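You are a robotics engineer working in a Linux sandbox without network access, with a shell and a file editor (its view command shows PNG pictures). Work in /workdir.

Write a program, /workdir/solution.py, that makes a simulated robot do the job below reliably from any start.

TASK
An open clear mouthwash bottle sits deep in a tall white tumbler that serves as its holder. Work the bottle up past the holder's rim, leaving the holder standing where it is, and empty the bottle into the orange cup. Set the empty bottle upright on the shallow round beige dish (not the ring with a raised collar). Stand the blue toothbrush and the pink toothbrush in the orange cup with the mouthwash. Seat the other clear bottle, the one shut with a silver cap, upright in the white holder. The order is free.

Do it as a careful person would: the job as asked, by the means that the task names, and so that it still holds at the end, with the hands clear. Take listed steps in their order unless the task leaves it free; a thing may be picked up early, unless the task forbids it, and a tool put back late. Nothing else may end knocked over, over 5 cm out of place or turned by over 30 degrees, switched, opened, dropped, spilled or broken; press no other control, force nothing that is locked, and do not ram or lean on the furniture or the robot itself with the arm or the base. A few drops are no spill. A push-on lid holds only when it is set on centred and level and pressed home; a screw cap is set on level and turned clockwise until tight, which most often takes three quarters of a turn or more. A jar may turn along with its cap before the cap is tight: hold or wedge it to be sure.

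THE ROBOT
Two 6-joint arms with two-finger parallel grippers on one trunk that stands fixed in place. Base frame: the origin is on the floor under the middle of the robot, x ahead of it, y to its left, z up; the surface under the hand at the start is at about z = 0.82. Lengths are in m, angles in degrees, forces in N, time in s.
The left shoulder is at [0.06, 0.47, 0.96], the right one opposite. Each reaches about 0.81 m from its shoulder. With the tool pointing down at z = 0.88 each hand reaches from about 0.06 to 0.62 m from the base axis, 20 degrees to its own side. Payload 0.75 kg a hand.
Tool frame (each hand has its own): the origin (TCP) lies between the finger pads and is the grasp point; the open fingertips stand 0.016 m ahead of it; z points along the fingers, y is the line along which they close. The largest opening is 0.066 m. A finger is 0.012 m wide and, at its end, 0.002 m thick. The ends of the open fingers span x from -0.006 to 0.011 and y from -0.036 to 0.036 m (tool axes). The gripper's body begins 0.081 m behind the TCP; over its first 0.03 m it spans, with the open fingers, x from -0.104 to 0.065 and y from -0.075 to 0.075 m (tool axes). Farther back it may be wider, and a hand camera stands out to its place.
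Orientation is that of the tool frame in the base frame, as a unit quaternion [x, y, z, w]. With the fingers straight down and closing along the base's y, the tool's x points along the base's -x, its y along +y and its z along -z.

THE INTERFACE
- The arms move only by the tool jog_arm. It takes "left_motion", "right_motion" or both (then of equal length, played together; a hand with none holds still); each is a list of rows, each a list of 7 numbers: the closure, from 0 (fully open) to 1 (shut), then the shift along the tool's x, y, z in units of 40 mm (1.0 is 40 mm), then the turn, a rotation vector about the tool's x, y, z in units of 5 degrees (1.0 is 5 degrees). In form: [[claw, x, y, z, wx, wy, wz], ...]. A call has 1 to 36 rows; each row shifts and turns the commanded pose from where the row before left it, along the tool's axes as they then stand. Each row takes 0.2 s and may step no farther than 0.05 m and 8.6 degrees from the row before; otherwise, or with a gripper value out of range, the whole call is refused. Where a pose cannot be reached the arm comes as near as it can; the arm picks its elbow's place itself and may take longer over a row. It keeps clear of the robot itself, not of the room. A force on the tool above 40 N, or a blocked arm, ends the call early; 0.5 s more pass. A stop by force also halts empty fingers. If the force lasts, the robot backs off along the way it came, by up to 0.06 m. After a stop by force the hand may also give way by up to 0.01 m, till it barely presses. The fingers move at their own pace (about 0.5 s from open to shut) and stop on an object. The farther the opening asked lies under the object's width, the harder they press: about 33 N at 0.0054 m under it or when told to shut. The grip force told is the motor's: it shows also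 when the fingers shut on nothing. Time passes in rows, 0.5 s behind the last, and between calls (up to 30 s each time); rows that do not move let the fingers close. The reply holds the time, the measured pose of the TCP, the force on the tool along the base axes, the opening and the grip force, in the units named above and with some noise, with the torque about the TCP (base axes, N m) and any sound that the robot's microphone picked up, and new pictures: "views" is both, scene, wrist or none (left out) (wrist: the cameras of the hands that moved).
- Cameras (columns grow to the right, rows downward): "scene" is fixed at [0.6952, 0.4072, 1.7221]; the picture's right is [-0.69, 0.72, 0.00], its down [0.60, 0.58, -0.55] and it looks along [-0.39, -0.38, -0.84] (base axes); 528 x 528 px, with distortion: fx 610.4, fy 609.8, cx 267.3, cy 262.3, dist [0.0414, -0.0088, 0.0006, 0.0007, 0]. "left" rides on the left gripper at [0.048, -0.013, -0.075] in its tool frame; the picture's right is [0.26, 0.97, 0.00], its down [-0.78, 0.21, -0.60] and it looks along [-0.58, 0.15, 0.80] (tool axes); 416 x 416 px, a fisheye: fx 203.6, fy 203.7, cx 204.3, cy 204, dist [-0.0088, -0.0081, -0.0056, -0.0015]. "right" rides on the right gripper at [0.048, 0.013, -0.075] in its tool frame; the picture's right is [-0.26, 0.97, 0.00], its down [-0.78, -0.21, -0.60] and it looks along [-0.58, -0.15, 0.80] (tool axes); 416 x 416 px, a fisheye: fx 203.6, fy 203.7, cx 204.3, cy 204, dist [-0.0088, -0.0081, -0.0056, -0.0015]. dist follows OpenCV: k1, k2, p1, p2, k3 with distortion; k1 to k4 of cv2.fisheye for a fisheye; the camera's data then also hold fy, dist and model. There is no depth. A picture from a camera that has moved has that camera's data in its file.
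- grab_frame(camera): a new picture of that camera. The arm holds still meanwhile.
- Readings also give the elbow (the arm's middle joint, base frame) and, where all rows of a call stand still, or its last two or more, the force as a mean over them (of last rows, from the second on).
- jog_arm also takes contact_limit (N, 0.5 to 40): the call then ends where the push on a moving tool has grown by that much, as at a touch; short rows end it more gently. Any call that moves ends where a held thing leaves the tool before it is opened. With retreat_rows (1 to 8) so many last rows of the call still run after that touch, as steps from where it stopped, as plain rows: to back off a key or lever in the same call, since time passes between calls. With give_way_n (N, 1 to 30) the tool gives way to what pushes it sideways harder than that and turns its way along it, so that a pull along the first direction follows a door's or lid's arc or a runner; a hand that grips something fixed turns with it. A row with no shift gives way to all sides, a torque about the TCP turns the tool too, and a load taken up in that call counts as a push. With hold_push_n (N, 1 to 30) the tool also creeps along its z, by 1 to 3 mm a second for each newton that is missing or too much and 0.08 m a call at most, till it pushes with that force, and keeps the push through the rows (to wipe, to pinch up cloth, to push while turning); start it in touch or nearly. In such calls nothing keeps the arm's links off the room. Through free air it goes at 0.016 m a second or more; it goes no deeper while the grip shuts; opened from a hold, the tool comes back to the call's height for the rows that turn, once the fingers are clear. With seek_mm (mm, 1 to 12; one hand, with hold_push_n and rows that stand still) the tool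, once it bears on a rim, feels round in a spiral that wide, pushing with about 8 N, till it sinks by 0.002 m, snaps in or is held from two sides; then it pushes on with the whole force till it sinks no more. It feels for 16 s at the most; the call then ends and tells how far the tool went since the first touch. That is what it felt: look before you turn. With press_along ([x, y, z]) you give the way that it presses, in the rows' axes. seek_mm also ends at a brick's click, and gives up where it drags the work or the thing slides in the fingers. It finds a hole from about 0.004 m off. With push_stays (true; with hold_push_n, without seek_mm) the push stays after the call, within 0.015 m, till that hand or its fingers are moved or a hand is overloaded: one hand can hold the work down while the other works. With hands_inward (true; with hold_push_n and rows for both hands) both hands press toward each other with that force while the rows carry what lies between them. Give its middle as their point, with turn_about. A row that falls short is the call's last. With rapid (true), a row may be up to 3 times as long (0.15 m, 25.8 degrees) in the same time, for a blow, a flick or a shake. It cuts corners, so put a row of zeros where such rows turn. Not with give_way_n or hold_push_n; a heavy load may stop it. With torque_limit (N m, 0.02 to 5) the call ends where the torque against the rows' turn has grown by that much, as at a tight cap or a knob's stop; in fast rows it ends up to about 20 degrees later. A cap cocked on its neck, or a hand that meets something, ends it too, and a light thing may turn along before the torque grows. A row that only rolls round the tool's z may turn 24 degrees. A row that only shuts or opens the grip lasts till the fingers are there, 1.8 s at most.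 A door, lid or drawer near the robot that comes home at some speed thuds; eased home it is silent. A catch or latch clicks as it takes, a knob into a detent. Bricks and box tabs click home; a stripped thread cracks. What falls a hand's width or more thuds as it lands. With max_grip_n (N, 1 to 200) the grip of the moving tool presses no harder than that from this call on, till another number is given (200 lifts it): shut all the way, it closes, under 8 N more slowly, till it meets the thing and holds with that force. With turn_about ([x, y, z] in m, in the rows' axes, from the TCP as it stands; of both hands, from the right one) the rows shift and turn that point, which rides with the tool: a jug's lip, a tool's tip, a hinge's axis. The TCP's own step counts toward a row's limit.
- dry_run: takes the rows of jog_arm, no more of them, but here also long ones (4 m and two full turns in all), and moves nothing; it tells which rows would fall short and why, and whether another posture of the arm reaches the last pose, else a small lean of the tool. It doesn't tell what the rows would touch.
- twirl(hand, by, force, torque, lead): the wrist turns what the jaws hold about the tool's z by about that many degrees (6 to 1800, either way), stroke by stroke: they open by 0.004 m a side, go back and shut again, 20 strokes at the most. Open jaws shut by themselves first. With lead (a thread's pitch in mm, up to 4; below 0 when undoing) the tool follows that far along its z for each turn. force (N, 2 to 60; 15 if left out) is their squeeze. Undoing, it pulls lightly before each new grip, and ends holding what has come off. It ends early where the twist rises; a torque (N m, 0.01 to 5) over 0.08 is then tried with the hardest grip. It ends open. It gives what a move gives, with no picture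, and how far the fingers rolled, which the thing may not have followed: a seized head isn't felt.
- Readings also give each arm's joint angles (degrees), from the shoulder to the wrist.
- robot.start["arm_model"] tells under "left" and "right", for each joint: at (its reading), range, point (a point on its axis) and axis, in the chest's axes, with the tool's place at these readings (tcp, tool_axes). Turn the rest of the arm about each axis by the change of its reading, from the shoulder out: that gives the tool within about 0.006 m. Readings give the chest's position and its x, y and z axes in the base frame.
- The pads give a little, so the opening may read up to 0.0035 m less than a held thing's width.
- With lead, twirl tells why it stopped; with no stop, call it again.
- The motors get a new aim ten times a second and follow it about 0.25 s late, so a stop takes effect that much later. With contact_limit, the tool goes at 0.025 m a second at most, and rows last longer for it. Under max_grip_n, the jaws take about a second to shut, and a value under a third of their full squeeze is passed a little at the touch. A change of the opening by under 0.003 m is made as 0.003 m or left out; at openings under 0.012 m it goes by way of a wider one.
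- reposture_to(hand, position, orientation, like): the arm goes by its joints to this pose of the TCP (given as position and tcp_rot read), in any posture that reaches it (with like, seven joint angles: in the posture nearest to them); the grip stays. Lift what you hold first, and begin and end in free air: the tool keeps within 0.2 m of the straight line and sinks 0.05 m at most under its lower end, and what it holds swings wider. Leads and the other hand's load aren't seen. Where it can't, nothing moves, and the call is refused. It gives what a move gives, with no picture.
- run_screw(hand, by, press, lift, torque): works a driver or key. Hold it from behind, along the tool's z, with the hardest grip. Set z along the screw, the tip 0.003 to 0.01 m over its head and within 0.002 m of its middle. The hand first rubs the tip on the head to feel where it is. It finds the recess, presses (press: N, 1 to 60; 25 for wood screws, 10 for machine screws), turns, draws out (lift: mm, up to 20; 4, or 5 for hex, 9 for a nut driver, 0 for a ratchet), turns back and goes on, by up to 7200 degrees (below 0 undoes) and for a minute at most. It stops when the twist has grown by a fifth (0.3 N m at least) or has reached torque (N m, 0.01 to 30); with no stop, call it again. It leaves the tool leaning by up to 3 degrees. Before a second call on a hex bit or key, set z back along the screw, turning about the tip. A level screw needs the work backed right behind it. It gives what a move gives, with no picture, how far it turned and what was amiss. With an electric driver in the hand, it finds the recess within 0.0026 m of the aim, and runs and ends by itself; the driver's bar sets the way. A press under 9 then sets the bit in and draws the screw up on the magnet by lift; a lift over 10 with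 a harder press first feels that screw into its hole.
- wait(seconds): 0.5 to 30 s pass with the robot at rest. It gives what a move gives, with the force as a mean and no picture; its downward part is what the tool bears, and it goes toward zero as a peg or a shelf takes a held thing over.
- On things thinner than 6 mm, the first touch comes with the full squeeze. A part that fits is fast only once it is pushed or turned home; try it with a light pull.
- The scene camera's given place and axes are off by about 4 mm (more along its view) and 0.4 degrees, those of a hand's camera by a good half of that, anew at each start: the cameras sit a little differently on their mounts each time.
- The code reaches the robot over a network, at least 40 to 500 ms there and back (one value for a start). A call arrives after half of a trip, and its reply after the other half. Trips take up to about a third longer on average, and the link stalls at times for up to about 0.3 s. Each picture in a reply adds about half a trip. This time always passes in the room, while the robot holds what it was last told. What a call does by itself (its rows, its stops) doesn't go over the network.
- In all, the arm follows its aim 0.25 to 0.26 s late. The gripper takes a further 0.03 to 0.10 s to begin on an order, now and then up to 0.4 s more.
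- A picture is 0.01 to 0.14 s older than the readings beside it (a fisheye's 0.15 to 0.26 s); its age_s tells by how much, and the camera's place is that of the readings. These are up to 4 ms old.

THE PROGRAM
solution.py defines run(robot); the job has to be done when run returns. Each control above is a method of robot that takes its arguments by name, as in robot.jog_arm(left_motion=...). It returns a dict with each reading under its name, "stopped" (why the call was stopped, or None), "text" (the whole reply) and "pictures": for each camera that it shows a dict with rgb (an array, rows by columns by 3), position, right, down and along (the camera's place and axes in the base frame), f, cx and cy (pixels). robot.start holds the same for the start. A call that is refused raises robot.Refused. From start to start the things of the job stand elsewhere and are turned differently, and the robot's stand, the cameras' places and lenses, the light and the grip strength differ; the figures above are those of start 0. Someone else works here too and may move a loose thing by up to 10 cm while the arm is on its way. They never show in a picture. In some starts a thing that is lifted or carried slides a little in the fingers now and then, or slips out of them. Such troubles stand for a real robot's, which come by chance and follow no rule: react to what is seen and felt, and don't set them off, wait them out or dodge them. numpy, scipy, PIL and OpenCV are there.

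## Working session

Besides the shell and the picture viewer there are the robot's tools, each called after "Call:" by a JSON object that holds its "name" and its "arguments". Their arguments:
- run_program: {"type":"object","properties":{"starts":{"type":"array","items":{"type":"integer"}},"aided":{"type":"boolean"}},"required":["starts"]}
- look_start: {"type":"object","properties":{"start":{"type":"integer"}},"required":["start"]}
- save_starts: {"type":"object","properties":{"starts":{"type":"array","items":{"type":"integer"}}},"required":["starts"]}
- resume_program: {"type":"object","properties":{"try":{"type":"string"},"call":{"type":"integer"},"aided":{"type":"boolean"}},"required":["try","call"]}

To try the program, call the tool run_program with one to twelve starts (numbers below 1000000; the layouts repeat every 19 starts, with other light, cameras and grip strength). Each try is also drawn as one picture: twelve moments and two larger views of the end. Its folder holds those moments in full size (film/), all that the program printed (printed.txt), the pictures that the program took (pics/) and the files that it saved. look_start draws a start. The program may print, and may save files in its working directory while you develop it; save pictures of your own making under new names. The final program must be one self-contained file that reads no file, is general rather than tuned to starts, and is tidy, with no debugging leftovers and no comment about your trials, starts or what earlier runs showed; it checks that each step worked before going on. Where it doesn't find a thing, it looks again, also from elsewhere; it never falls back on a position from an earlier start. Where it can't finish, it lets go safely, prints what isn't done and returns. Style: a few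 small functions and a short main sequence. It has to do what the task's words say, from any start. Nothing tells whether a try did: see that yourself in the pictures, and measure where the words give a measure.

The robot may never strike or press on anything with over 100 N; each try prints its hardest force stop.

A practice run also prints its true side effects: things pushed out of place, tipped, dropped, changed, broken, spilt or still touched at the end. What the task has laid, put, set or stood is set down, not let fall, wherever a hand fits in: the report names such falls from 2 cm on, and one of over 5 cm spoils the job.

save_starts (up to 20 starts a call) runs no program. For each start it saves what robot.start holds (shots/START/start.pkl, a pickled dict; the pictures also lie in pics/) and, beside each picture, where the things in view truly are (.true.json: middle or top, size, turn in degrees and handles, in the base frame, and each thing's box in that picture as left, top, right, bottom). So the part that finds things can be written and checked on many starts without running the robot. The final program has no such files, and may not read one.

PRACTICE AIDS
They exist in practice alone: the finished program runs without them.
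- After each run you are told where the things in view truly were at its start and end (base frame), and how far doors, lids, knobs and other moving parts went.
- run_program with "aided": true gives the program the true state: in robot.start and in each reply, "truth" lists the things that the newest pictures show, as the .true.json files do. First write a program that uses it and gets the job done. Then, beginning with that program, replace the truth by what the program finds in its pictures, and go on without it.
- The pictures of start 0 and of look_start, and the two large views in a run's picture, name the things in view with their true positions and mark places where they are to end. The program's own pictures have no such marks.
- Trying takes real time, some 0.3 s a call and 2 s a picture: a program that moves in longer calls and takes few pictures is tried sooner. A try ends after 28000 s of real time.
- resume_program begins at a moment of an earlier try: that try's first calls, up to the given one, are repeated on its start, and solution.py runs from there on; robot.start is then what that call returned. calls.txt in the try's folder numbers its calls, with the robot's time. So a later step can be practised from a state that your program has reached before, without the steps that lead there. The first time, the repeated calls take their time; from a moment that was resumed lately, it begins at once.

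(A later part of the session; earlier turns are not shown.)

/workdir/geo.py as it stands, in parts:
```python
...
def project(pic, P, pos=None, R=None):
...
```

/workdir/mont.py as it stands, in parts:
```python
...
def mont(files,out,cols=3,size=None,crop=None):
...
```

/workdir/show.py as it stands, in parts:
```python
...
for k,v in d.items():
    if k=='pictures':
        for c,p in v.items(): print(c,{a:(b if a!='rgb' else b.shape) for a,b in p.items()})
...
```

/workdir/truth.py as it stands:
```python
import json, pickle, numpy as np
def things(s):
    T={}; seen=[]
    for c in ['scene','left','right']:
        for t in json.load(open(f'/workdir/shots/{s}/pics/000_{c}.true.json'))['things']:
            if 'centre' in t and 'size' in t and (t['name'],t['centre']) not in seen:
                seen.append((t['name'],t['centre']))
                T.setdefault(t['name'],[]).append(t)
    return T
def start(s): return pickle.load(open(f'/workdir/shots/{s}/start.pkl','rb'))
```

View /workdir/v/a.png

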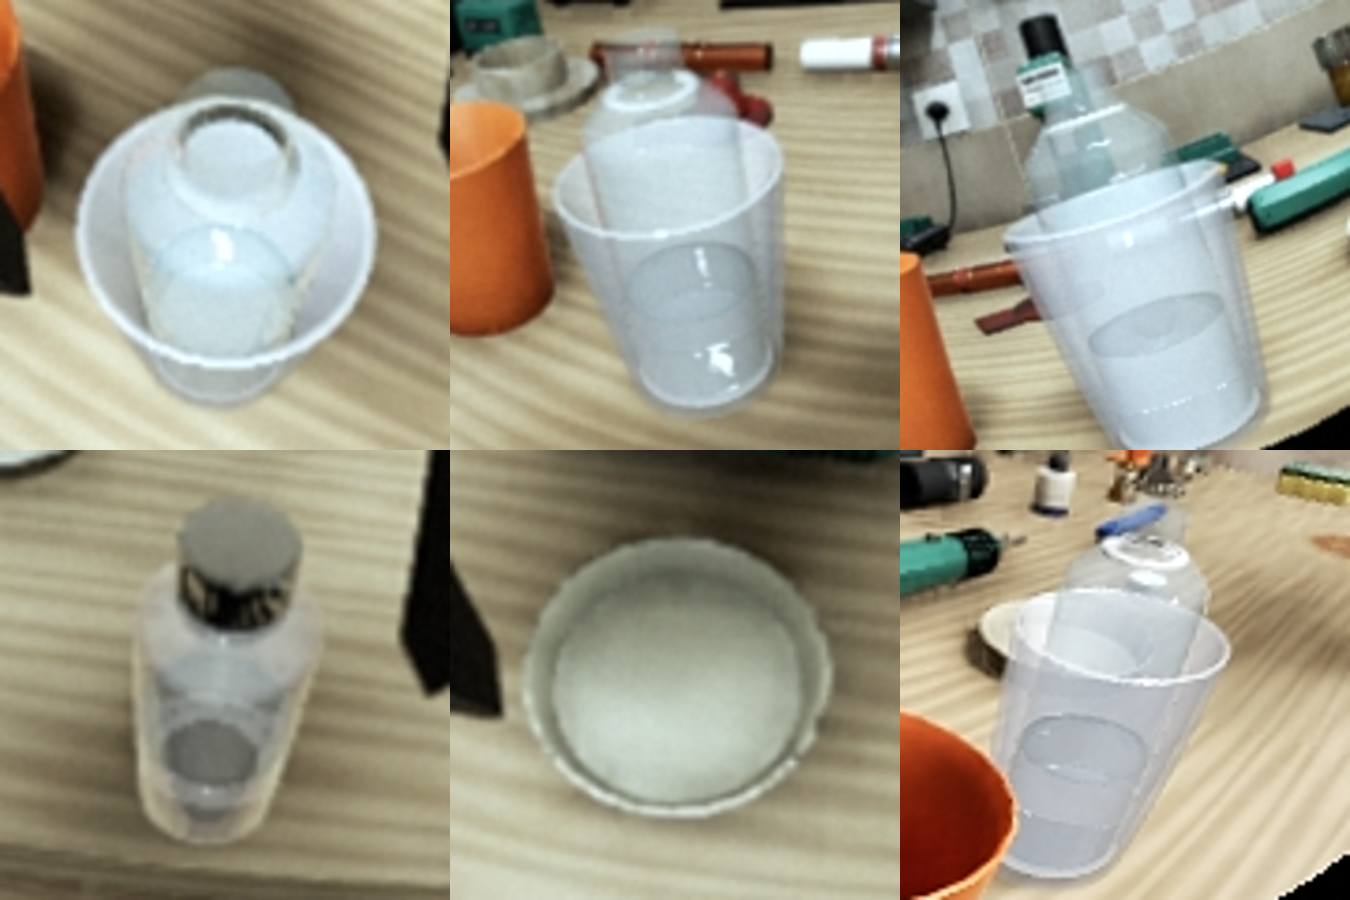

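```bash
cd /workdir; cat > kin.py <<'E'
import numpy as np
from scipy.spatial.transform import Rotation as Rot
class Chain:
    def __init__(s,start,side):
        m=start['arm_model'][side]; k=[0,1,3,4,5,6]
        s.at=np.array(m['at'])[k]; s.range=np.array(m['range'])[k]
        s.point=np.array(m['point'])[k]+[0,0,start['chest position'][2]]; s.axis=np.array(m['axis'])[k]; s.axis/=np.linalg.norm(s.axis,axis=1)[:,None]
        s.tcp=np.array(m['tcp'])+[0,0,start['chest position'][2]]; s.R=Rot.from_matrix(np.array(m['tool_axes']).T).as_matrix()
    def fk(s,q,jac=False):
        Rs=Rot.from_rotvec(s.axis*np.radians(np.array(q)-s.at)[:,None]).as_matrix()
        R=np.eye(3); t=np.zeros(3); ax=[]; pt=[]
        for i in range(6):
            ax.append(R@s.axis[i]); pt.append(R@s.point[i]+t)
            t=t+R@(s.point[i]-Rs[i]@s.point[i]); R=R@Rs[i]
        p=R@s.tcp+t; R=R@s.R
        if not jac: return p,R
        ax=np.array(ax); pt=np.array(pt)
        return p,R,np.vstack([np.cross(ax,p-pt).T,ax.T]),ax,pt
    def ik(s,p,R,q):
        q=np.array(q,float)
        for _ in range(30):
            p0,R0,J,_,_=s.fk(q,True)
            e=np.r_[p-p0,Rot.from_matrix(R@R0.T).as_rotvec()]
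            if abs(e).max()<1e-6: break
            q+=np.degrees(np.linalg.solve(J.T@J+1e-6*np.eye(6),J.T@e)).clip(-15,15)
        return q
def Q(r,side): return np.array(r[side+'_joint angles'])[[0,1,3,4,5,6]]
E
python3 - <<'E'
import pickle; from kin import *
np.set_printoptions(precision=2,suppress=True,linewidth=200)
s,L=pickle.load(open('/workdir/runs/002_start0/log.pkl','rb'))
for side,p,R,r in L:
    c=Chain(s,side); q=Q(r,side); p0,R0,J,_,_=c.fk(q,True)
    if side=='left':
        qc=c.ik(p,Rot.from_quat(R).as_matrix(),q)
        tau=J.T@np.r_[r[side+'_force'],r[side+'_torque']]
        print((p0-r[side+'_position'])*1000, q-qc, tau)
c=Chain(s,'left'); print(c.fk([0,0,90,0,0,0],True)); c=Chain(s,'right'); print(c.fk([0,0,90,0,0,0],True)[4]*1000, c.fk([0,0,90,0,0,0],True)[3])
E
```

```text
[-0.52 -0.21  0.01] [-0.96 -0.13  1.    0.6  -0.42 -0.82] [ 0.14  0.3  -3.81  0.13 -2.09  0.06]
[-0.24 -0.38 -0.34] [-0.35 -1.42  1.61  0.49 -0.13 -0.4 ] [-0.33  1.34  4.92 -0.19  3.01 -0.06]
[-0.19  0.09 -0.14] [-0.35 -0.8   0.58  0.46 -0.05 -0.71] [-0.08 -0.11  1.61 -0.17  1.46 -0.07]
[-0.13  0.03  0.12] [-0.18 -1.22 -0.01  0.55  0.35 -0.22] [ 0.57 -2.27 -2.67  0.18 -0.24 -0.06]
[0.13 0.26 0.32] [-0.48  0.68  1.11  0.56 -0.77 -0.34] [-0.11  2.78  2.75 -0.1  -0.1  -0.03]
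[ 0.06  0.17 -0.61] [-0.15 -0.83  0.91  0.41 -0.33 -0.11] [-0.02  0.54  2.89 -0.1   1.59  0.03]
[-0.23  0.25 -0.29] [-0.16 -0.73 -0.41  0.29  0.82 -0.54] [-0.74 -2.2  -3.09 -0.15 -0.85  0.03]
[ 0.03 -0.29 -0.01] [ -0.65  -2.78 -10.87 -68.86  36.94  69.09] [ 0.39  1.05 -3.23 -0.08 -0.68  0.02]
[ 0.04  0.16 -0.46] [ -1.02   0.51 -13.19   0.     4.95   0.  ] [-0.36  1.3  -0.4  -0.05 -0.26 -0.03]
(array([0.62, 0.47, 1.26]), array([[ 0.,  0.,  1.],
       [-0.,  1., -0.],
       [-1., -0.,  0.]]), array([[-0.  ,  0.3 ,  0.  ,  0.  ,  0.  , -0.  ],
       [-0.56, -0.  , -0.  ,  0.  ,  0.  ,  0.  ],
       [-0.  , -0.56, -0.5 , -0.  , -0.2 ,  0.  ],
       [ 0.  ,  0.  ,  0.  , -1.  ,  0.  , -1.  ],
       [ 0.  ,  1.  ,  1.  ,  0.  ,  1.  , -0.  ],
       [-1.  ,  0.  , -0.  , -0.  ,  0.  , -0.  ]]), array([[ 0.,  0., -1.],
       [ 0.,  1.,  0.],
       [ 0.,  1., -0.],
       [-1.,  0., -0.],
       [ 0.,  1.,  0.],
       [-1., -0., -0.]]), array([[0.06, 0.47, 0.91],
       [0.06, 0.47, 0.96],
       [0.12, 0.47, 1.26],
       [0.32, 0.47, 1.26],
       [0.42, 0.47, 1.26],
       [0.52, 0.47, 1.26]]))
[[  60.   -470.    912.  ]
 [  60.   -470.    960.  ]
 [ 119.62 -469.97 1259.96]
 [ 319.65 -470.05 1260.04]
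 [ 419.62 -470.05 1260.04]
 [ 524.42 -470.05 1260.08]] [[ 0.  0.  1.]
 [ 0.  1.  0.]
 [ 0.  1.  0.]
 [ 1. -0. -0.]
 [ 0.  1.  0.]
 [ 1. -0.  0.]]
```

```bash
cd /workdir; cat > core.py <<'E'
import numpy as np, pickle
from scipy.spatial.transform import Rotation as Rot
np.set_printoptions(precision=3,suppress=True,linewidth=200)
def ry(a):
    c,s=np.cos(a),np.sin(a); return np.array([[c,0,s],[0,1,0],[-s,0,c]])
def rz(a):
    c,s=np.cos(a),np.sin(a); return np.array([[c,-s,0],[s,c,0],[0,0,1]])
def ori(az,pitch,roll=0): return rz(np.radians(az))@ry(np.radians(90+pitch))@rz(np.radians(roll))
SIGN={'right':np.ones(6),'left':np.array([-1,1,1,-1,1,-1])}
SH={'right':np.array([.06,-.47,.96]),'left':np.array([.06,.47,.96])}
LO=np.array([-175,-104,2,-175,-105,-175]); HI=np.array([175,70,178,175,126,175])
def fk(side,q):
    a=np.radians(q); A=rz(a[0])@ry(a[1]); B=A@ry(a[2]); R=B@rz(a[3])@ry(a[4])@rz(a[5])
    return SH[side]+A@[.06,0,.3]+B[:,2]*.3+R[:,2]*.2,R
def ik(side,p,R,near):
    w=p-.2*R[:,2]-SH[side]; a1=np.arctan2(w[1],w[0]); r=np.hypot(w[0],w[1]); d=np.linalg.norm(w); u=np.hypot(.06,.3); b=np.arctan2(.06,.3)
    if d>u+.3: return None
    a2=np.arctan2(r,w[2])-np.arccos((u*u+d*d-.09)/(2*u*d))-b
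    a3=np.pi-np.arccos((u*u+.09-d*d)/(.6*u))+b
    W=(rz(a1)@ry(a2+a3)).T@R; out=[]
    for s in (1,-1):
        out.append(np.degrees([a1,a2,a3,np.arctan2(s*W[1,2],s*W[0,2]),s*np.arccos(W[2,2].clip(-1,1)),np.arctan2(s*W[2,1],-s*W[2,0])]))
    return min(out,key=lambda q:abs(q-near).sum())
def Q(r,side): return np.array(r[side+'_joint angles'])[[0,1,3,4,5,6]]*SIGN[side]
def pose(r,side): return np.array(r[side+'_position']),Rot.from_quat(r[side+'_tcp_rot']).as_matrix()
E
cat core.py > solution.py; cat >> solution.py <<'E'
LOG=[]
class Arm:
    def __init__(s,robot,side):
        s.r=robot; s.side=side; s.p,s.R=pose(robot.start,side); s.c=0; s.q=ik(side,s.p,s.R,Q(robot.start,side))
    def rows(s,poses,hold):
        rows=[]
        for p,R in poses:
            rows.append([s.c,*(s.R.T@(p-s.p)/.04),*(np.degrees(Rot.from_matrix(s.R.T@R).as_rotvec())/5)]); s.p,s.R=p,R
        return [[float(x) for x in a] for a in rows+[[s.c,0,0,0,0,0,0]]*hold]
    def go(s,p,R,c=None,views='none',hold=2,quiet=False,**k):
        if c is not None: s.c=c
        p=np.array(p,float); dv=Rot.from_matrix(s.R.T@R).as_rotvec()
        n=max(1,int(np.ceil(max(np.linalg.norm(p-s.p)/.03,np.degrees(np.linalg.norm(dv))/7))))
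        poses=[(s.p+(p-s.p)*t,s.R@Rot.from_rotvec(dv*t).as_matrix()) for t in np.arange(1,n+1)/n]
        q=s.q; qs=[q]
        for a,b in poses:
            q2=ik(s.side,a,b,q)
            if q2 is None or (q2<LO+4).any() or (q2>HI-4).any() or abs(q2-q).max()>20 or abs(q2[4])<12: print('skip',p,q2); return
            q=q2; qs.append(q)
        s.q=q
        r=s.r.jog_arm(**{s.side+'_motion':s.rows(poses,hold)},views=views,**k)
        s.log(r,qs); return r
    def log(s,r,qs):
        p,R=pose(r,s.side); q=ik(s.side,p,R,s.q)
        print(s.side[0],r['t'],'q',s.q.round(0),'dq',(qs[-1]-qs[-2]).round(1),'e',(q-s.q).round(2),((p-s.p)*1000).round(1),r['stopped'],[k for k in r if 'reach' in k])
        LOG.append((s.side,np.array(qs),r))
    def post(s,p,R,near):
        p=np.array(p,float); q=ik(s.side,p,R,near); like=np.insert(q*SIGN[s.side],2,0)
        r=s.r.reposture_to(hand=s.side,position=list(map(float,p)),orientation=list(map(float,Rot.from_matrix(R).as_quat())),like=list(map(float,like)))
        q0=s.q; s.p,s.R,s.q=p,R,q; s.log(r,[q0,q]); return r
def run(robot):
    R=Arm(robot,'right'); L=Arm(robot,'left')
    T={t['name']:np.array(t['centre']) for t in robot.start['truth'] if 'centre' in t and 'size' in t}
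    H=T['toothbrush tumbler']; C=T['bleed cup']
    rng=np.random.default_rng(int(H[0]*1000+C[0]*1e4))
    print(robot.dry_run(right_motion=[[0,0,0,1,0,0,0]])['text']); print(robot.dry_run(right_motion=[[0,0,0,15,0,0,0]])['text'])
    L.go([.3,.35,1.15],ori(-20,90))
    for A,B,sg in ((R,L,1),(L,R,-1)):
        M=H if sg>0 else C
        az=np.degrees(np.arctan2(M[1]-SH[A.side][1],M[0]-.06))
        A.go([M[0]-.03,M[1]-.04*sg,1.08],ori(az,75),views='both')
        for k in range(9):
            A.go([M[0]-.02+rng.uniform(-.05,.05),M[1]-.04*sg+rng.uniform(-.05,.05),rng.uniform(1.0,1.08)],ori(az+rng.uniform(-25,25),rng.uniform(55,90),rng.uniform(-60,60)),views='wrist')
        A.go([M[0]-.03,M[1]-.04*sg,1.06],ori(az,70),views='wrist')
        if sg>0:
            for dz in [-4]*8+[4]*10: A.go(A.p+[0,0,dz/1000],A.R,hold=1)
            A.go(A.p,A.R,hold=10)
        A.post([M[0]-.05,M[1]-.08*sg,1.06],ori(az,10),np.array([az,0,100,0,-30,0]))
        for k in range(6):
            A.go([M[0]-.05+rng.uniform(-.02,.02),M[1]-.09*sg+rng.uniform(-.02,.02),rng.uniform(1.05,1.08)],ori(az+rng.uniform(-15,15),rng.uniform(5,15),rng.uniform(-50,50)),views='wrist')
        A.post([.3,-.35*sg,1.15],ori(20*sg,90),np.array([az,0,100,0,90,0]))
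    pickle.dump((robot.start,LOG),open('log.pkl','wb'))
E
```

```text
(no output)
```

Call:
{"name": "run_program", "arguments": {"starts": [9], "aided": true}}

```text
start 9: the program ran to its end; ended at 113 s after 56 calls; force stops 0; side effects: none; picture: runs/003_start9/film.png
truly, at the start (base frame, m): mouthwash bottle middle [0.32, -0.07, 0.894], turned 90.0 degrees; bleed cup middle [0.308, 0.086, 0.865], turned 147.0 degrees; soil pipe dust cap middle [0.402, -0.221, 0.828], turned 44.0 degrees; toothbrush middle [0.264, 0.257, 0.825], turned 162.0 degrees; bleed cup top [0.308, 0.086, 0.824], turned 147.0 degrees; toothbrush middle [0.364, 0.257, 0.825], turned 161.0 degrees; face toner bottle middle [0.271, -0.276, 0.881], turned -76.0 degrees; tumbler top [0.32, -0.07, 0.825], turned 90.0 degrees; lid middle [0.271, -0.276, 0.938], turned -76.0 degrees; toothbrush tumbler middle [0.32, -0.07, 0.869], turned 90.0 degrees; screwdriver switch middle [0.523, -0.16, 0.862], slid to 0.0 (shut 0.0, open 0.014); flush valve flapper middle [0.515, 0.027, 0.835], turned 120.0 degrees; cordless screwdriver middle [0.521, -0.23, 0.837], turned 90.0 degrees; toilet floor flange middle [0.535, 0.2, 0.84], turned 90.0 degrees; lid middle [0.42, -0.34, 0.828], turned 90.0 degrees
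truly, at the end (base frame, m): mouthwash bottle middle [0.32, -0.07, 0.894], turned 90.0 degrees; bleed cup middle [0.308, 0.086, 0.865], turned 147.0 degrees; soil pipe dust cap middle [0.402, -0.221, 0.828], turned 44.0 degrees; toothbrush middle [0.264, 0.257, 0.825], turned 162.0 degrees; bleed cup top [0.308, 0.086, 0.824], turned 147.0 degrees; toothbrush middle [0.364, 0.257, 0.825], turned 161.0 degrees; face toner bottle middle [0.271, -0.276, 0.881], turned -76.0 degrees; tumbler top [0.32, -0.07, 0.825], turned 90.0 degrees; lid middle [0.271, -0.276, 0.938], turned -76.0 degrees; lid middle [0.42, -0.34, 0.828], turned 90.0 degrees; battery pack middle [0.53, 0.35, 0.851], turned 90.0 degrees; toothbrush tumbler middle [0.32, -0.07, 0.869], turned 90.0 degrees; detail scrubbing brush middle [0.501, -0.48, 0.827], turned 95.0 degrees; cordless screwdriver middle [0.521, -0.23, 0.837], turned 90.0 degrees; screwdriver switch middle [0.523, -0.16, 0.862], slid to 0.0 (shut 0.0, open 0.014); toilet floor flange middle [0.535, 0.2, 0.84], turned 90.0 degrees
truly, parts that move: screwdriver switch slides from 0 (shut) to 14 (open) mm: 0 at the start, 0 to 0 on the way, 0 at the end
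3  2.1] e [ 0.04 -0.99  0.57 -0.04  0.19 -0.35] [-2.3  3.9  3.3] None []
l 75.3 q [-51.  -8. 111.  -7.  52.   5.] dq [ 2.2 -2.   6.9 -3.2 -8.5  2.9] e [-0.05  0.58 -0.15  0.21  0.45 -0.04] [-0.   0.2 -3.8] None []
l 78.0 q [-59.  12.  75.   2.  83.  44.] dq [-1.1  2.8 -5.   1.6  4.   4.9] e [ 0.22 -0.99  0.65 -0.35 -0.24  0.15] [-1.1  2.8  4.2] None []
l 81.4 q [-55. -22. 115.  -8.  56. -18.] dq [-0.3 -3.2  3.   0.5 -2.1 -6.8] e [ 0.11  0.56 -0.06 -0.04  0.26  0.46] [ 0.7 -0.2 -3.5] None []
l 83.1 q [-56.  -7. 111.  -6.  62. -23.] dq [-0.3  5.3 -1.6  0.5  2.1 -1.2] e [ 0.18 -1.17  0.74 -0.04 -0.22  0.37] [-1.1  3.4  3.1] None []
l 84.8 q [-56.   1.  93.   3.  73. -35.] dq [ 0.1  3.1 -6.4  3.   3.8 -3.6] e [-0.06 -0.84  0.43 -0.34  0.11  0.42] [-3.1  1.8  3.2] None []
l 86.7 q [-49.  10.  83.  -0.  83.  -5.] dq [ 1.3  2.4 -2.8 -0.3  2.7  6.9] e [-0.11 -0.7   0.48 -0.05 -0.28 -0.21] [-1.9  0.6  2.6] None []
l 89.8 q [-59.   3.  96.  -4.  70.  55.] dq [-0.8 -0.4  0.9 -0.7 -0.9  6.3] e [ 0.09  1.19 -0.19  0.    0.18 -0.2 ] [ 1.2 -0.8 -7.6] None []
l 93.2 q [-55.   5.  89.  -6.  72. -14.] dq [ 0.2  0.2 -0.6 -0.1  0.1 -6.5] e [-0.1  -0.53  0.16  0.13  0.18 -0.06] [-1.4  1.4  2.9] None []
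l 95.5 q [-50.   7.  79.   2.  88.  23.] dq [ 0.6  0.1 -1.4  1.6  2.1  6.3] e [ 0.01 -0.96  0.89 -0.15 -0.3  -0.08] [-2.7  2.5  2.1] None []
l 97.4 q [-58.  -4.  97.   0.  67.  -1.] dq [-2.3 -2.5  4.3  0.5 -5.3 -6.6] e [ 0.02  1.04 -0.17 -0.09  0.48  0.03] [ 0.3 -0.7 -6.9] None []
l 100.0 q [-57. -28. 150.   1. -22.  -1.] dq [  1.1 -24.3  53.1   1.1 -88.8  -0.5] e [-0.04  1.32 -0.21  0.2   0.66 -0.11] [ 1.  -2.3 -9. ] None []
l 102.3 q [-78. -26. 146. -65. -39.  19.] dq [-3.   0.8 -1.4 -7.  -3.6 -0.5] e [ 0.18 -0.22  0.73 -0.29  0.47  0.1 ] [-0.4  2.8 -5.5] None []
l 105.2 q [-59. -29. 149. -17. -22.  39.] dq [ 2.3 -0.3 -0.2  7.4  1.8  0.2] e [-0.12  1.22  0.13 -0.13  0.3   0.16] [ 0.1 -2.  -9.8] None []
l 107.1 q [-69. -32. 148. -59. -22.  55.] dq [-2.4 -0.6 -0.3 -9.7 -0.7  3.2] e [-0.32  1.09  0.42 -0.68  0.    0.41] [ -1.2  -1.  -10.5] None []
l 109.4 q [-67. -31. 152. -37. -26.  75.] dq [ 0.8  0.1  0.6  4.1 -0.4  3.2] e [-0.43  0.52  0.08 -1.42 -0.04  0.89] [-0.6 -0.6 -4.7] None []
skip [0.262 0.173 1.08 ] [-55.424 -32.801 149.59   12.325 -14.736   6.377]
skip [0.268 0.166 1.058] [-56.621 -30.634 150.285   2.442 -17.618  31.02 ]
l 112.9 q [-27. -15.  89.   0. 106.  -7.] dq [ 40.1  16.3 -63.8  36.8 132.2 -81.9] e [-0.32 -0.07  0.73  0.01 -0.29  0.07] [-1.3 -1.  -3.3] None []
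```

```bash
cd /workdir; cut -c1-200 runs/003_start9/printed.txt | sed 's/  */ /g' | head -75
```

```text
every row is in reach
every row is in reach
l 3.1 q [-27. -15. 89. 0. 106. -7.] dq [ 5.4 -2.1 2.2 -0. -0.1 7.6] e [ 0.76 0.3 0.3 -0.51 -0.14 0.66] [ 1.6 1.3 -2.9] None []
r 5.9 q [57. 3. 84. -0. 78. 1.] dq [-0.7 -0.7 2.8 0.9 -3.7 -7.1] e [ 0.11 1.07 -0.09 -0.09 -0.05 0.19] [ 1. 2.5 -7.4] None []
r 9.1 q [ 53. 10. 85. 0. 85. -70.] dq [-0.1 0.7 0.2 -0.9 0.4 -6.5] e [-0.05 -0.97 0.04 0.2 -0.41 0.03] [-0.1 0.4 6.8] None []
r 12.8 q [ 61. -2. 101. -5. 48. 22.] dq [ 1.7 -0.4 0.7 -3.8 -2.2 9.9] e [-0.15 1.04 -0.1 0.3 0.33 -0.22] [ 0.9 0.6 -8.2] None []
r 16.3 q [ 61. 14. 81. 2. 79. -58.] dq [ 0.7 1.6 -1.7 -1.1 2.5 -5.2] e [-0.05 -0.64 0.64 -0.13 -0.28 0.19] [-0.3 -2.3 1.5] None []
r 18.3 q [ 47. 4. 90. 6. 76. -72.] dq [-3.9 -2. 1.3 1.4 -0.3 -4.1] e [ 0.01 1.38 -0.56 -0.11 0.4 -0.02] [ 1.9 1.7 -7.1] None []
r 22.8 q [55. 6. 86. -1. 60. 52.] dq [ 0.9 0.6 -0.9 -1.9 -0. 8.3] e [-0.28 -0.73 0.61 0.25 0.39 -0.19] [-1.3 -4.7 1.3] None []
r 25.1 q [58. 16. 74. -0. 82. 19.] dq [ 0.8 1.9 -2. -0.7 3.6 -4.9] e [-0.03 -0.69 0.64 -0.02 -0.07 0.32] [-1.3 -2.6 2. ] None []
r 27.4 q [ 65. -0. 103. -10. 60. 66.] dq [ 1.6 -2.2 3.9 -2.7 -2.7 9.1] e [-0.12 0.91 -0.06 0.14 -0.01 -0.26] [ 0.8 0.6 -6.3] None []
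r 30.9 q [ 63. 8. 81. -4. 78. -23.] dq [ 0. 0.9 -2.2 0. 1.9 -7. ] e [ 0.16 -0.73 0.73 -0.1 -0.18 0.15] [-2.2 -2.3 1.4] None []
r 32.7 q [ 63. 18. 66. 0. 96. -13.] dq [-0.1 3.3 -5. 1.6 5.9 3.1] e [ 0.15 -0.65 0.54 -0.32 -0.19 -0.11] [-1. -1.8 2.3] None []
r 34.6 q [58. -0. 93. -0. 68. 1.] dq [-1.3 -4. 5.9 -0.4 -6.8 3.7] e [ 0.18 0.95 0.01 0.37 0.13 -0.21] [-1.5 2.3 -7.3] None []
r 35.7 q [58. -0. 93. -0. 67. 1.] dq [ 0. 0. 0.7 -0. -0.8 0. ] e [ 0.12 0.91 -0.17 0.31 0.24 -0.16] [-0.9 2.1 -6. ] None []
r 36.8 q [58. -0. 94. -0. 66. 1.] dq [ 0. 0. 0.7 -0. -0.8 0. ] e [ 0.07 0.79 -0.01 0.25 0.1 -0.1 ] [-0.6 1.5 -5.9] None []
r 37.8 q [58. -0. 95. -0. 65. 1.] dq [ 0. 0.1 0.7 -0. -0.8 0. ] e [ 0.06 0.72 -0.05 0.31 0.05 -0.13] [-0.6 1.7 -5.1] None []
r 38.8 q [58. 0. 95. -0. 65. 1.] dq [ 0. 0.1 0.7 -0. -0.8 0. ] e [ 0.01 0.63 -0.23 0.38 0.17 -0.2 ] [-0.4 1.7 -3.4] None []
r 39.9 q [58. 0. 96. -0. 64. 1.] dq [ 0. 0.1 0.7 -0. -0.8 0. ] e [ 0.02 0.62 -0.24 0.37 0.19 -0.19] [-0.5 1.7 -3.3] None []
r 40.9 q [58. 0. 97. -0. 63. 1.] dq [ 0. 0.1 0.7 -0. -0.8 0. ] e [-0.06 0.42 -0.02 0.46 0.02 -0.3 ] [-0.5 1. -3. ] None []
r 42.0 q [58. 0. 97. -0. 62. 1.] dq [ 0. 0.1 0.7 -0. -0.8 0. ] e [-0.01 0.29 0.03 0.38 0. -0.23] [-0.8 0.8 -2.3] None []
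r 43.0 q [58. 0. 98. -0. 62. 1.] dq [ 0. 0.1 0.6 -0. -0.7 0. ] e [-0.06 0.15 -0.04 0.38 -0.08 -0.24] [-0.3 0.9 -0.8] None []
r 44.0 q [58. 0. 97. -0. 62. 1.] dq [ 0. -0.1 -0.6 0. 0.7 -0. ] e [-0.1 0.33 0.49 0.41 -0.27 -0.23] [-0.8 -0.3 -5.3] None []
r 45.1 q [58. 0. 97. -0. 63. 1.] dq [ 0. -0.1 -0.7 0. 0.8 -0. ] e [-0.04 0.39 0.93 0.27 -0.44 -0.07] [-1.4 -1.2 -8.3] None []
r 46.1 q [58. 0. 96. -0. 64. 1.] dq [ 0. -0.1 -0.7 0. 0.8 -0. ] e [-0.09 0.5 1.07 0.36 -0.33 -0.14] [ -1.7 -1.8 -10.1] None []
r 47.2 q [58. 0. 95. -0. 65. 1.] dq [ 0. -0.1 -0.7 0. 0.8 -0. ] e [-0.13 0.61 0.84 0.37 -0.21 -0.18] [-1.1 -1.3 -9.6] None []
r 48.2 q [58. -0. 95. -0. 65. 1.] dq [ 0. -0.1 -0.7 0. 0.8 -0. ] e [-0.16 0.65 0.66 0.38 -0.07 -0.21] [-0.7 -1.1 -8.9] None []
r 49.3 q [58. -0. 94. -0. 66. 1.] dq [ 0. -0.1 -0.7 0. 0.8 -0. ] e [-0.13 0.64 0.85 0.37 -0.26 -0.17] [-0.9 -1. -9.9] None []
r 50.3 q [58. -0. 93. -0. 67. 1.] dq [ 0. -0. -0.7 0. 0.8 -0. ] e [-0.14 0.6 0.88 0.37 -0.25 -0.17] [-0.9 -1.1 -9.8] None []
r 51.4 q [58. -0. 93. -0. 68. 1.] dq [ 0. -0. -0.7 0. 0.8 -0. ] e [-0.11 0.66 0.85 0.29 -0.36 -0.07] [-0.5 -0.6 -9.9] None []
r 52.4 q [58. -0. 92. -0. 68. 1.] dq [ 0. -0. -0.7 0. 0.8 -0. ] e [-0.14 0.63 0.93 0.36 -0.32 -0.11] [ -0.7 -0.9 -10.3] None []
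r 53.4 q [58. -0. 91. -0. 69. 1.] dq [ 0. -0. -0.7 0. 0.8 -0. ] e [-0.13 0.72 0.91 0.3 -0.23 -0.08] [ -0.6 -0.9 -10.9] None []
r 56.3 q [58. -0. 91. -0. 69. 1.] dq [0. 0. 0. 0. 0. 0.] e [-0.14 0.63 0.76 0.29 -0.25 -0.09] [-0.3 -0.6 -9.3] None []
r 58.9 q [ 56. -24. 147. -1. -23. 1.] dq [ -1.1 -23.4 55.8 -1.1 -92.4 0.5] e [-0.17 1.28 -0.24 -0.5 0.84 0.3 ] [ 1.8 1.7 -9.6] None []
skip [ 0.266 -0.174 1.079] [ 60.51 -27.374 147.167 24.123 -21.199 -17.527]
r 60.6 q [ 53. -21. 147. -11. -31. 23.] dq [-1. 1. -0. -2. -2.7 6.2] e [ 0.18 -0.2 -0.07 -0.24 0.7 0.11] [-1.3 0.4 -0.6] None []
r 62.3 q [ 49. -26. 144. -30. -17. 57.] dq [ -1.6 -1.4 -1. -10.3 4.1 15.1] e [ 0.42 1.15 0.81 0.25 0.37 -0.16] [ -2.2 0.4 -15. ] None []
r 64.2 q [ 56. -25. 144. 20. -16. 31.] dq [ 1.8 0.2 -0.3 12.6 -0.4 -6.7] e [-0.27 0.32 1.06 -0.81 0. 0.84] [ -0.8 -3.1 -10.3] None []
r 67.3 q [ 51. -22. 146. -10. -28. -9.] dq [-0.8 0.3 -0. -3.5 -0.8 -3.8] e [ 0.22 0.15 -0.26 0.06 0.2 0.24] [-0.3 1.6 0.3] None []
skip [ 0.265 -0.159 1.075] [ 59.34 -29.013 143.784 27.139 -11.319 -1.212]
r 70.9 q [ 27. -15. 89. -0. 106. 7.] dq [-24.8 7.1 -57.7 10.5 134.4 15.6] e [ 0.27 -0.02 0.87 -0.17 -0.21 -0.4 ] [-1.3 0.1 -4.3] None []
l 73.5 q [-58. -1. 88. 0. 77. -1.] dq [-2.6 2.9 -1.4 0.1 -3.3 2.1] e [ 0.04 -0.99 0.57 -0.04 0.19 -0.35] [-2.3 3.9 3.3] None []
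l 75.3 q [-51. -8. 111. -7. 52. 5.] dq [ 2.2 -2. 6.9 -3.2 -8.5 2.9] e [-0.05 0.58 -0.15 0.21 0.45 -0.04] [-0. 0.2 -3.8] None []
l 78.0 q [-59. 12. 75. 2. 83. 44.] dq [-1.1 2.8 -5. 1.6 4. 4.9] e [ 0.22 -0.99 0.65 -0.35 -0.24 0.15] [-1.1 2.8 4.2] None []
l 81.4 q [-55. -22. 115. -8. 56. -18.] dq [-0.3 -3.2 3. 0.5 -2.1 -6.8] e [ 0.11 0.56 -0.06 -0.04 0.26 0.46] [ 0.7 -0.2 -3.5] None []
l 83.1 q [-56. -7. 111. -6. 62. -23.] dq [-0.3 5.3 -1.6 0.5 2.1 -1.2] e [ 0.18 -1.17 0.74 -0.04 -0.22 0.37] [-1.1 3.4 3.1] None []
l 84.8 q [-56. 1. 93. 3. 73. -35.] dq [ 0.1 3.1 -6.4 3. 3.8 -3.6] e [-0.06 -0.84 0.43 -0.34 0.11 0.42] [-3.1 1.8 3.2] None []
l 86.7 q [-49. 10. 83. -0. 83. -5.] dq [ 1.3 2.4 -2.8 -0.3 2.7 6.9] e [-0.11 -0.7 0.48 -0.05 -0.28 -0.21] [-1.9 0.6 2.6] None []
l 89.8 q [-59. 3. 96. -4. 70. 55.] dq [-0.8 -0.4 0.9 -0.7 -0.9 6.3] e [ 0.09 1.19 -0.19 0. 0.18 -0.2 ] [ 1.2 -0.8 -7.6] None []
l 93.2 q [-55. 5. 89. -6. 72. -14.] dq [ 0.2 0.2 -0.6 -0.1 0.1 -6.5] e [-0.1 -0.53 0.16 0.13 0.18 -0.06] [-1.4 1.4 2.9] None []
l 95.5 q [-50. 7. 79. 2. 88. 23.] dq [ 0.6 0.1 -1.4 1.6 2.1 6.3] e [ 0.01 -0.96 0.89 -0.15 -0.3 -0.08] [-2.7 2.5 2.1] None []
l 97.4 q [-58. -4. 97. 0. 67. -1.] dq [-2.3 -2.5 4.3 0.5 -5.3 -6.6] e [ 0.02 1.04 -0.17 -0.09 0.48 0.03] [ 0.3 -0.7 -6.9] None []
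l 100.0 q [-57. -28. 150. 1. -22. -1.] dq [ 1.1 -24.3 53.1 1.1 -88.8 -0.5] e [-0.04 1.32 -0.21 0.2 0.66 -0.11] [ 1. -2.3 -9. ] None []
l 102.3 q [-78. -26. 146. -65. -39. 19.] dq [-3. 0.8 -1.4 -7. -3.6 -0.5] e [ 0.18 -0.22 0.73 -0.29 0.47 0.1 ] [-0.4 2.8 -5.5] None []
l 105.2 q [-59. -29. 149. -17. -22. 39.] dq [ 2.3 -0.3 -0.2 7.4 1.8 0.2] e [-0.12 1.22 0.13 -0.13 0.3 0.16] [ 0.1 -2. -9.8] None []
l 107.1 q [-69. -32. 148. -59. -22. 55.] dq [-2.4 -0.6 -0.3 -9.7 -0.7 3.2] e [-0.32 1.09 0.42 -0.68 0. 0.41] [ -1.2 -1. -10.5] None []
l 109.4 q [-67. -31. 152. -37. -26. 75.] dq [ 0.8 0.1 0.6 4.1 -0.4 3.2] e [-0.43 0.52 0.08 -1.42 -0.04 0.89] [-0.6 -0.6 -4.7] None []
skip [0.262 0.173 1.08 ] [-55.424 -32.801 149.59 12.325 -14.736 6.377]
skip [0.268 0.166 1.058] [-56.621 -30.634 150.285 2.442 -17.618 31.02 ]
l 112.9 q [-27. -15. 89. 0. 106. -7.] dq [ 40.1 16.3 -63.8 36.8 132.2 -81.9] e [-0.32 -0.07 0.73 0.01 -0.29 0.07] [-1.3 -1. -3.3] None []
```

```bash
cd /workdir; python3 - <<'E'
from truth import *; from mont import mont; import cv2
from geo import *
ims=[]
def maps(pic):
    L=np.log(cv2.GaussianBlur(pic['rgb'].astype(np.float32),(0,0),.7)+8)
    g=np.mgrid[.25:.5:.005,-.4:.4:.005].reshape(2,-1).T; uv=project(pic,np.c_[g,np.full(len(g),.82)]).round().astype(int)
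    ok=(uv>=0).all(1)&(uv<L.shape[0]).all(1); s=L[uv[ok,1],uv[ok,0]]; s=s[s[:,0]>np.log(70)]
    u=L[...,2]-L[...,0]-np.median(s[:,2]-s[:,0]); v=L[...,1]-(L[...,0]+L[...,2])/2-np.median(s[:,1]-(s[:,0]+s[:,2])/2)
    print(np.median(s[:,2]-s[:,0]).round(2),np.median(s[:,1]-(s[:,0]+s[:,2])/2).round(3))
    return [pic['rgb']]+[np.repeat((128+a).clip(0,255).astype(np.uint8)[...,None],3,2) for a in (u*300,v*1200)]
for s,c,b in [(11,'scene',(50,140,300,390)),(4,'scene',(130,230,380,480)),(3,'right',(70,20,320,270)),(10,'right',(70,20,320,270))]:
    ims+=[m[b[1]:b[3],b[0]:b[2]] for m in maps(start(s)['pictures'][c])]
mont([ims[i*3+j] for j in range(3) for i in range(4)],'v/a.png',4,350)
E
```

```text
-0.14 0.039
-0.35 0.088
-0.24 0.041
-0.29 0.038
```

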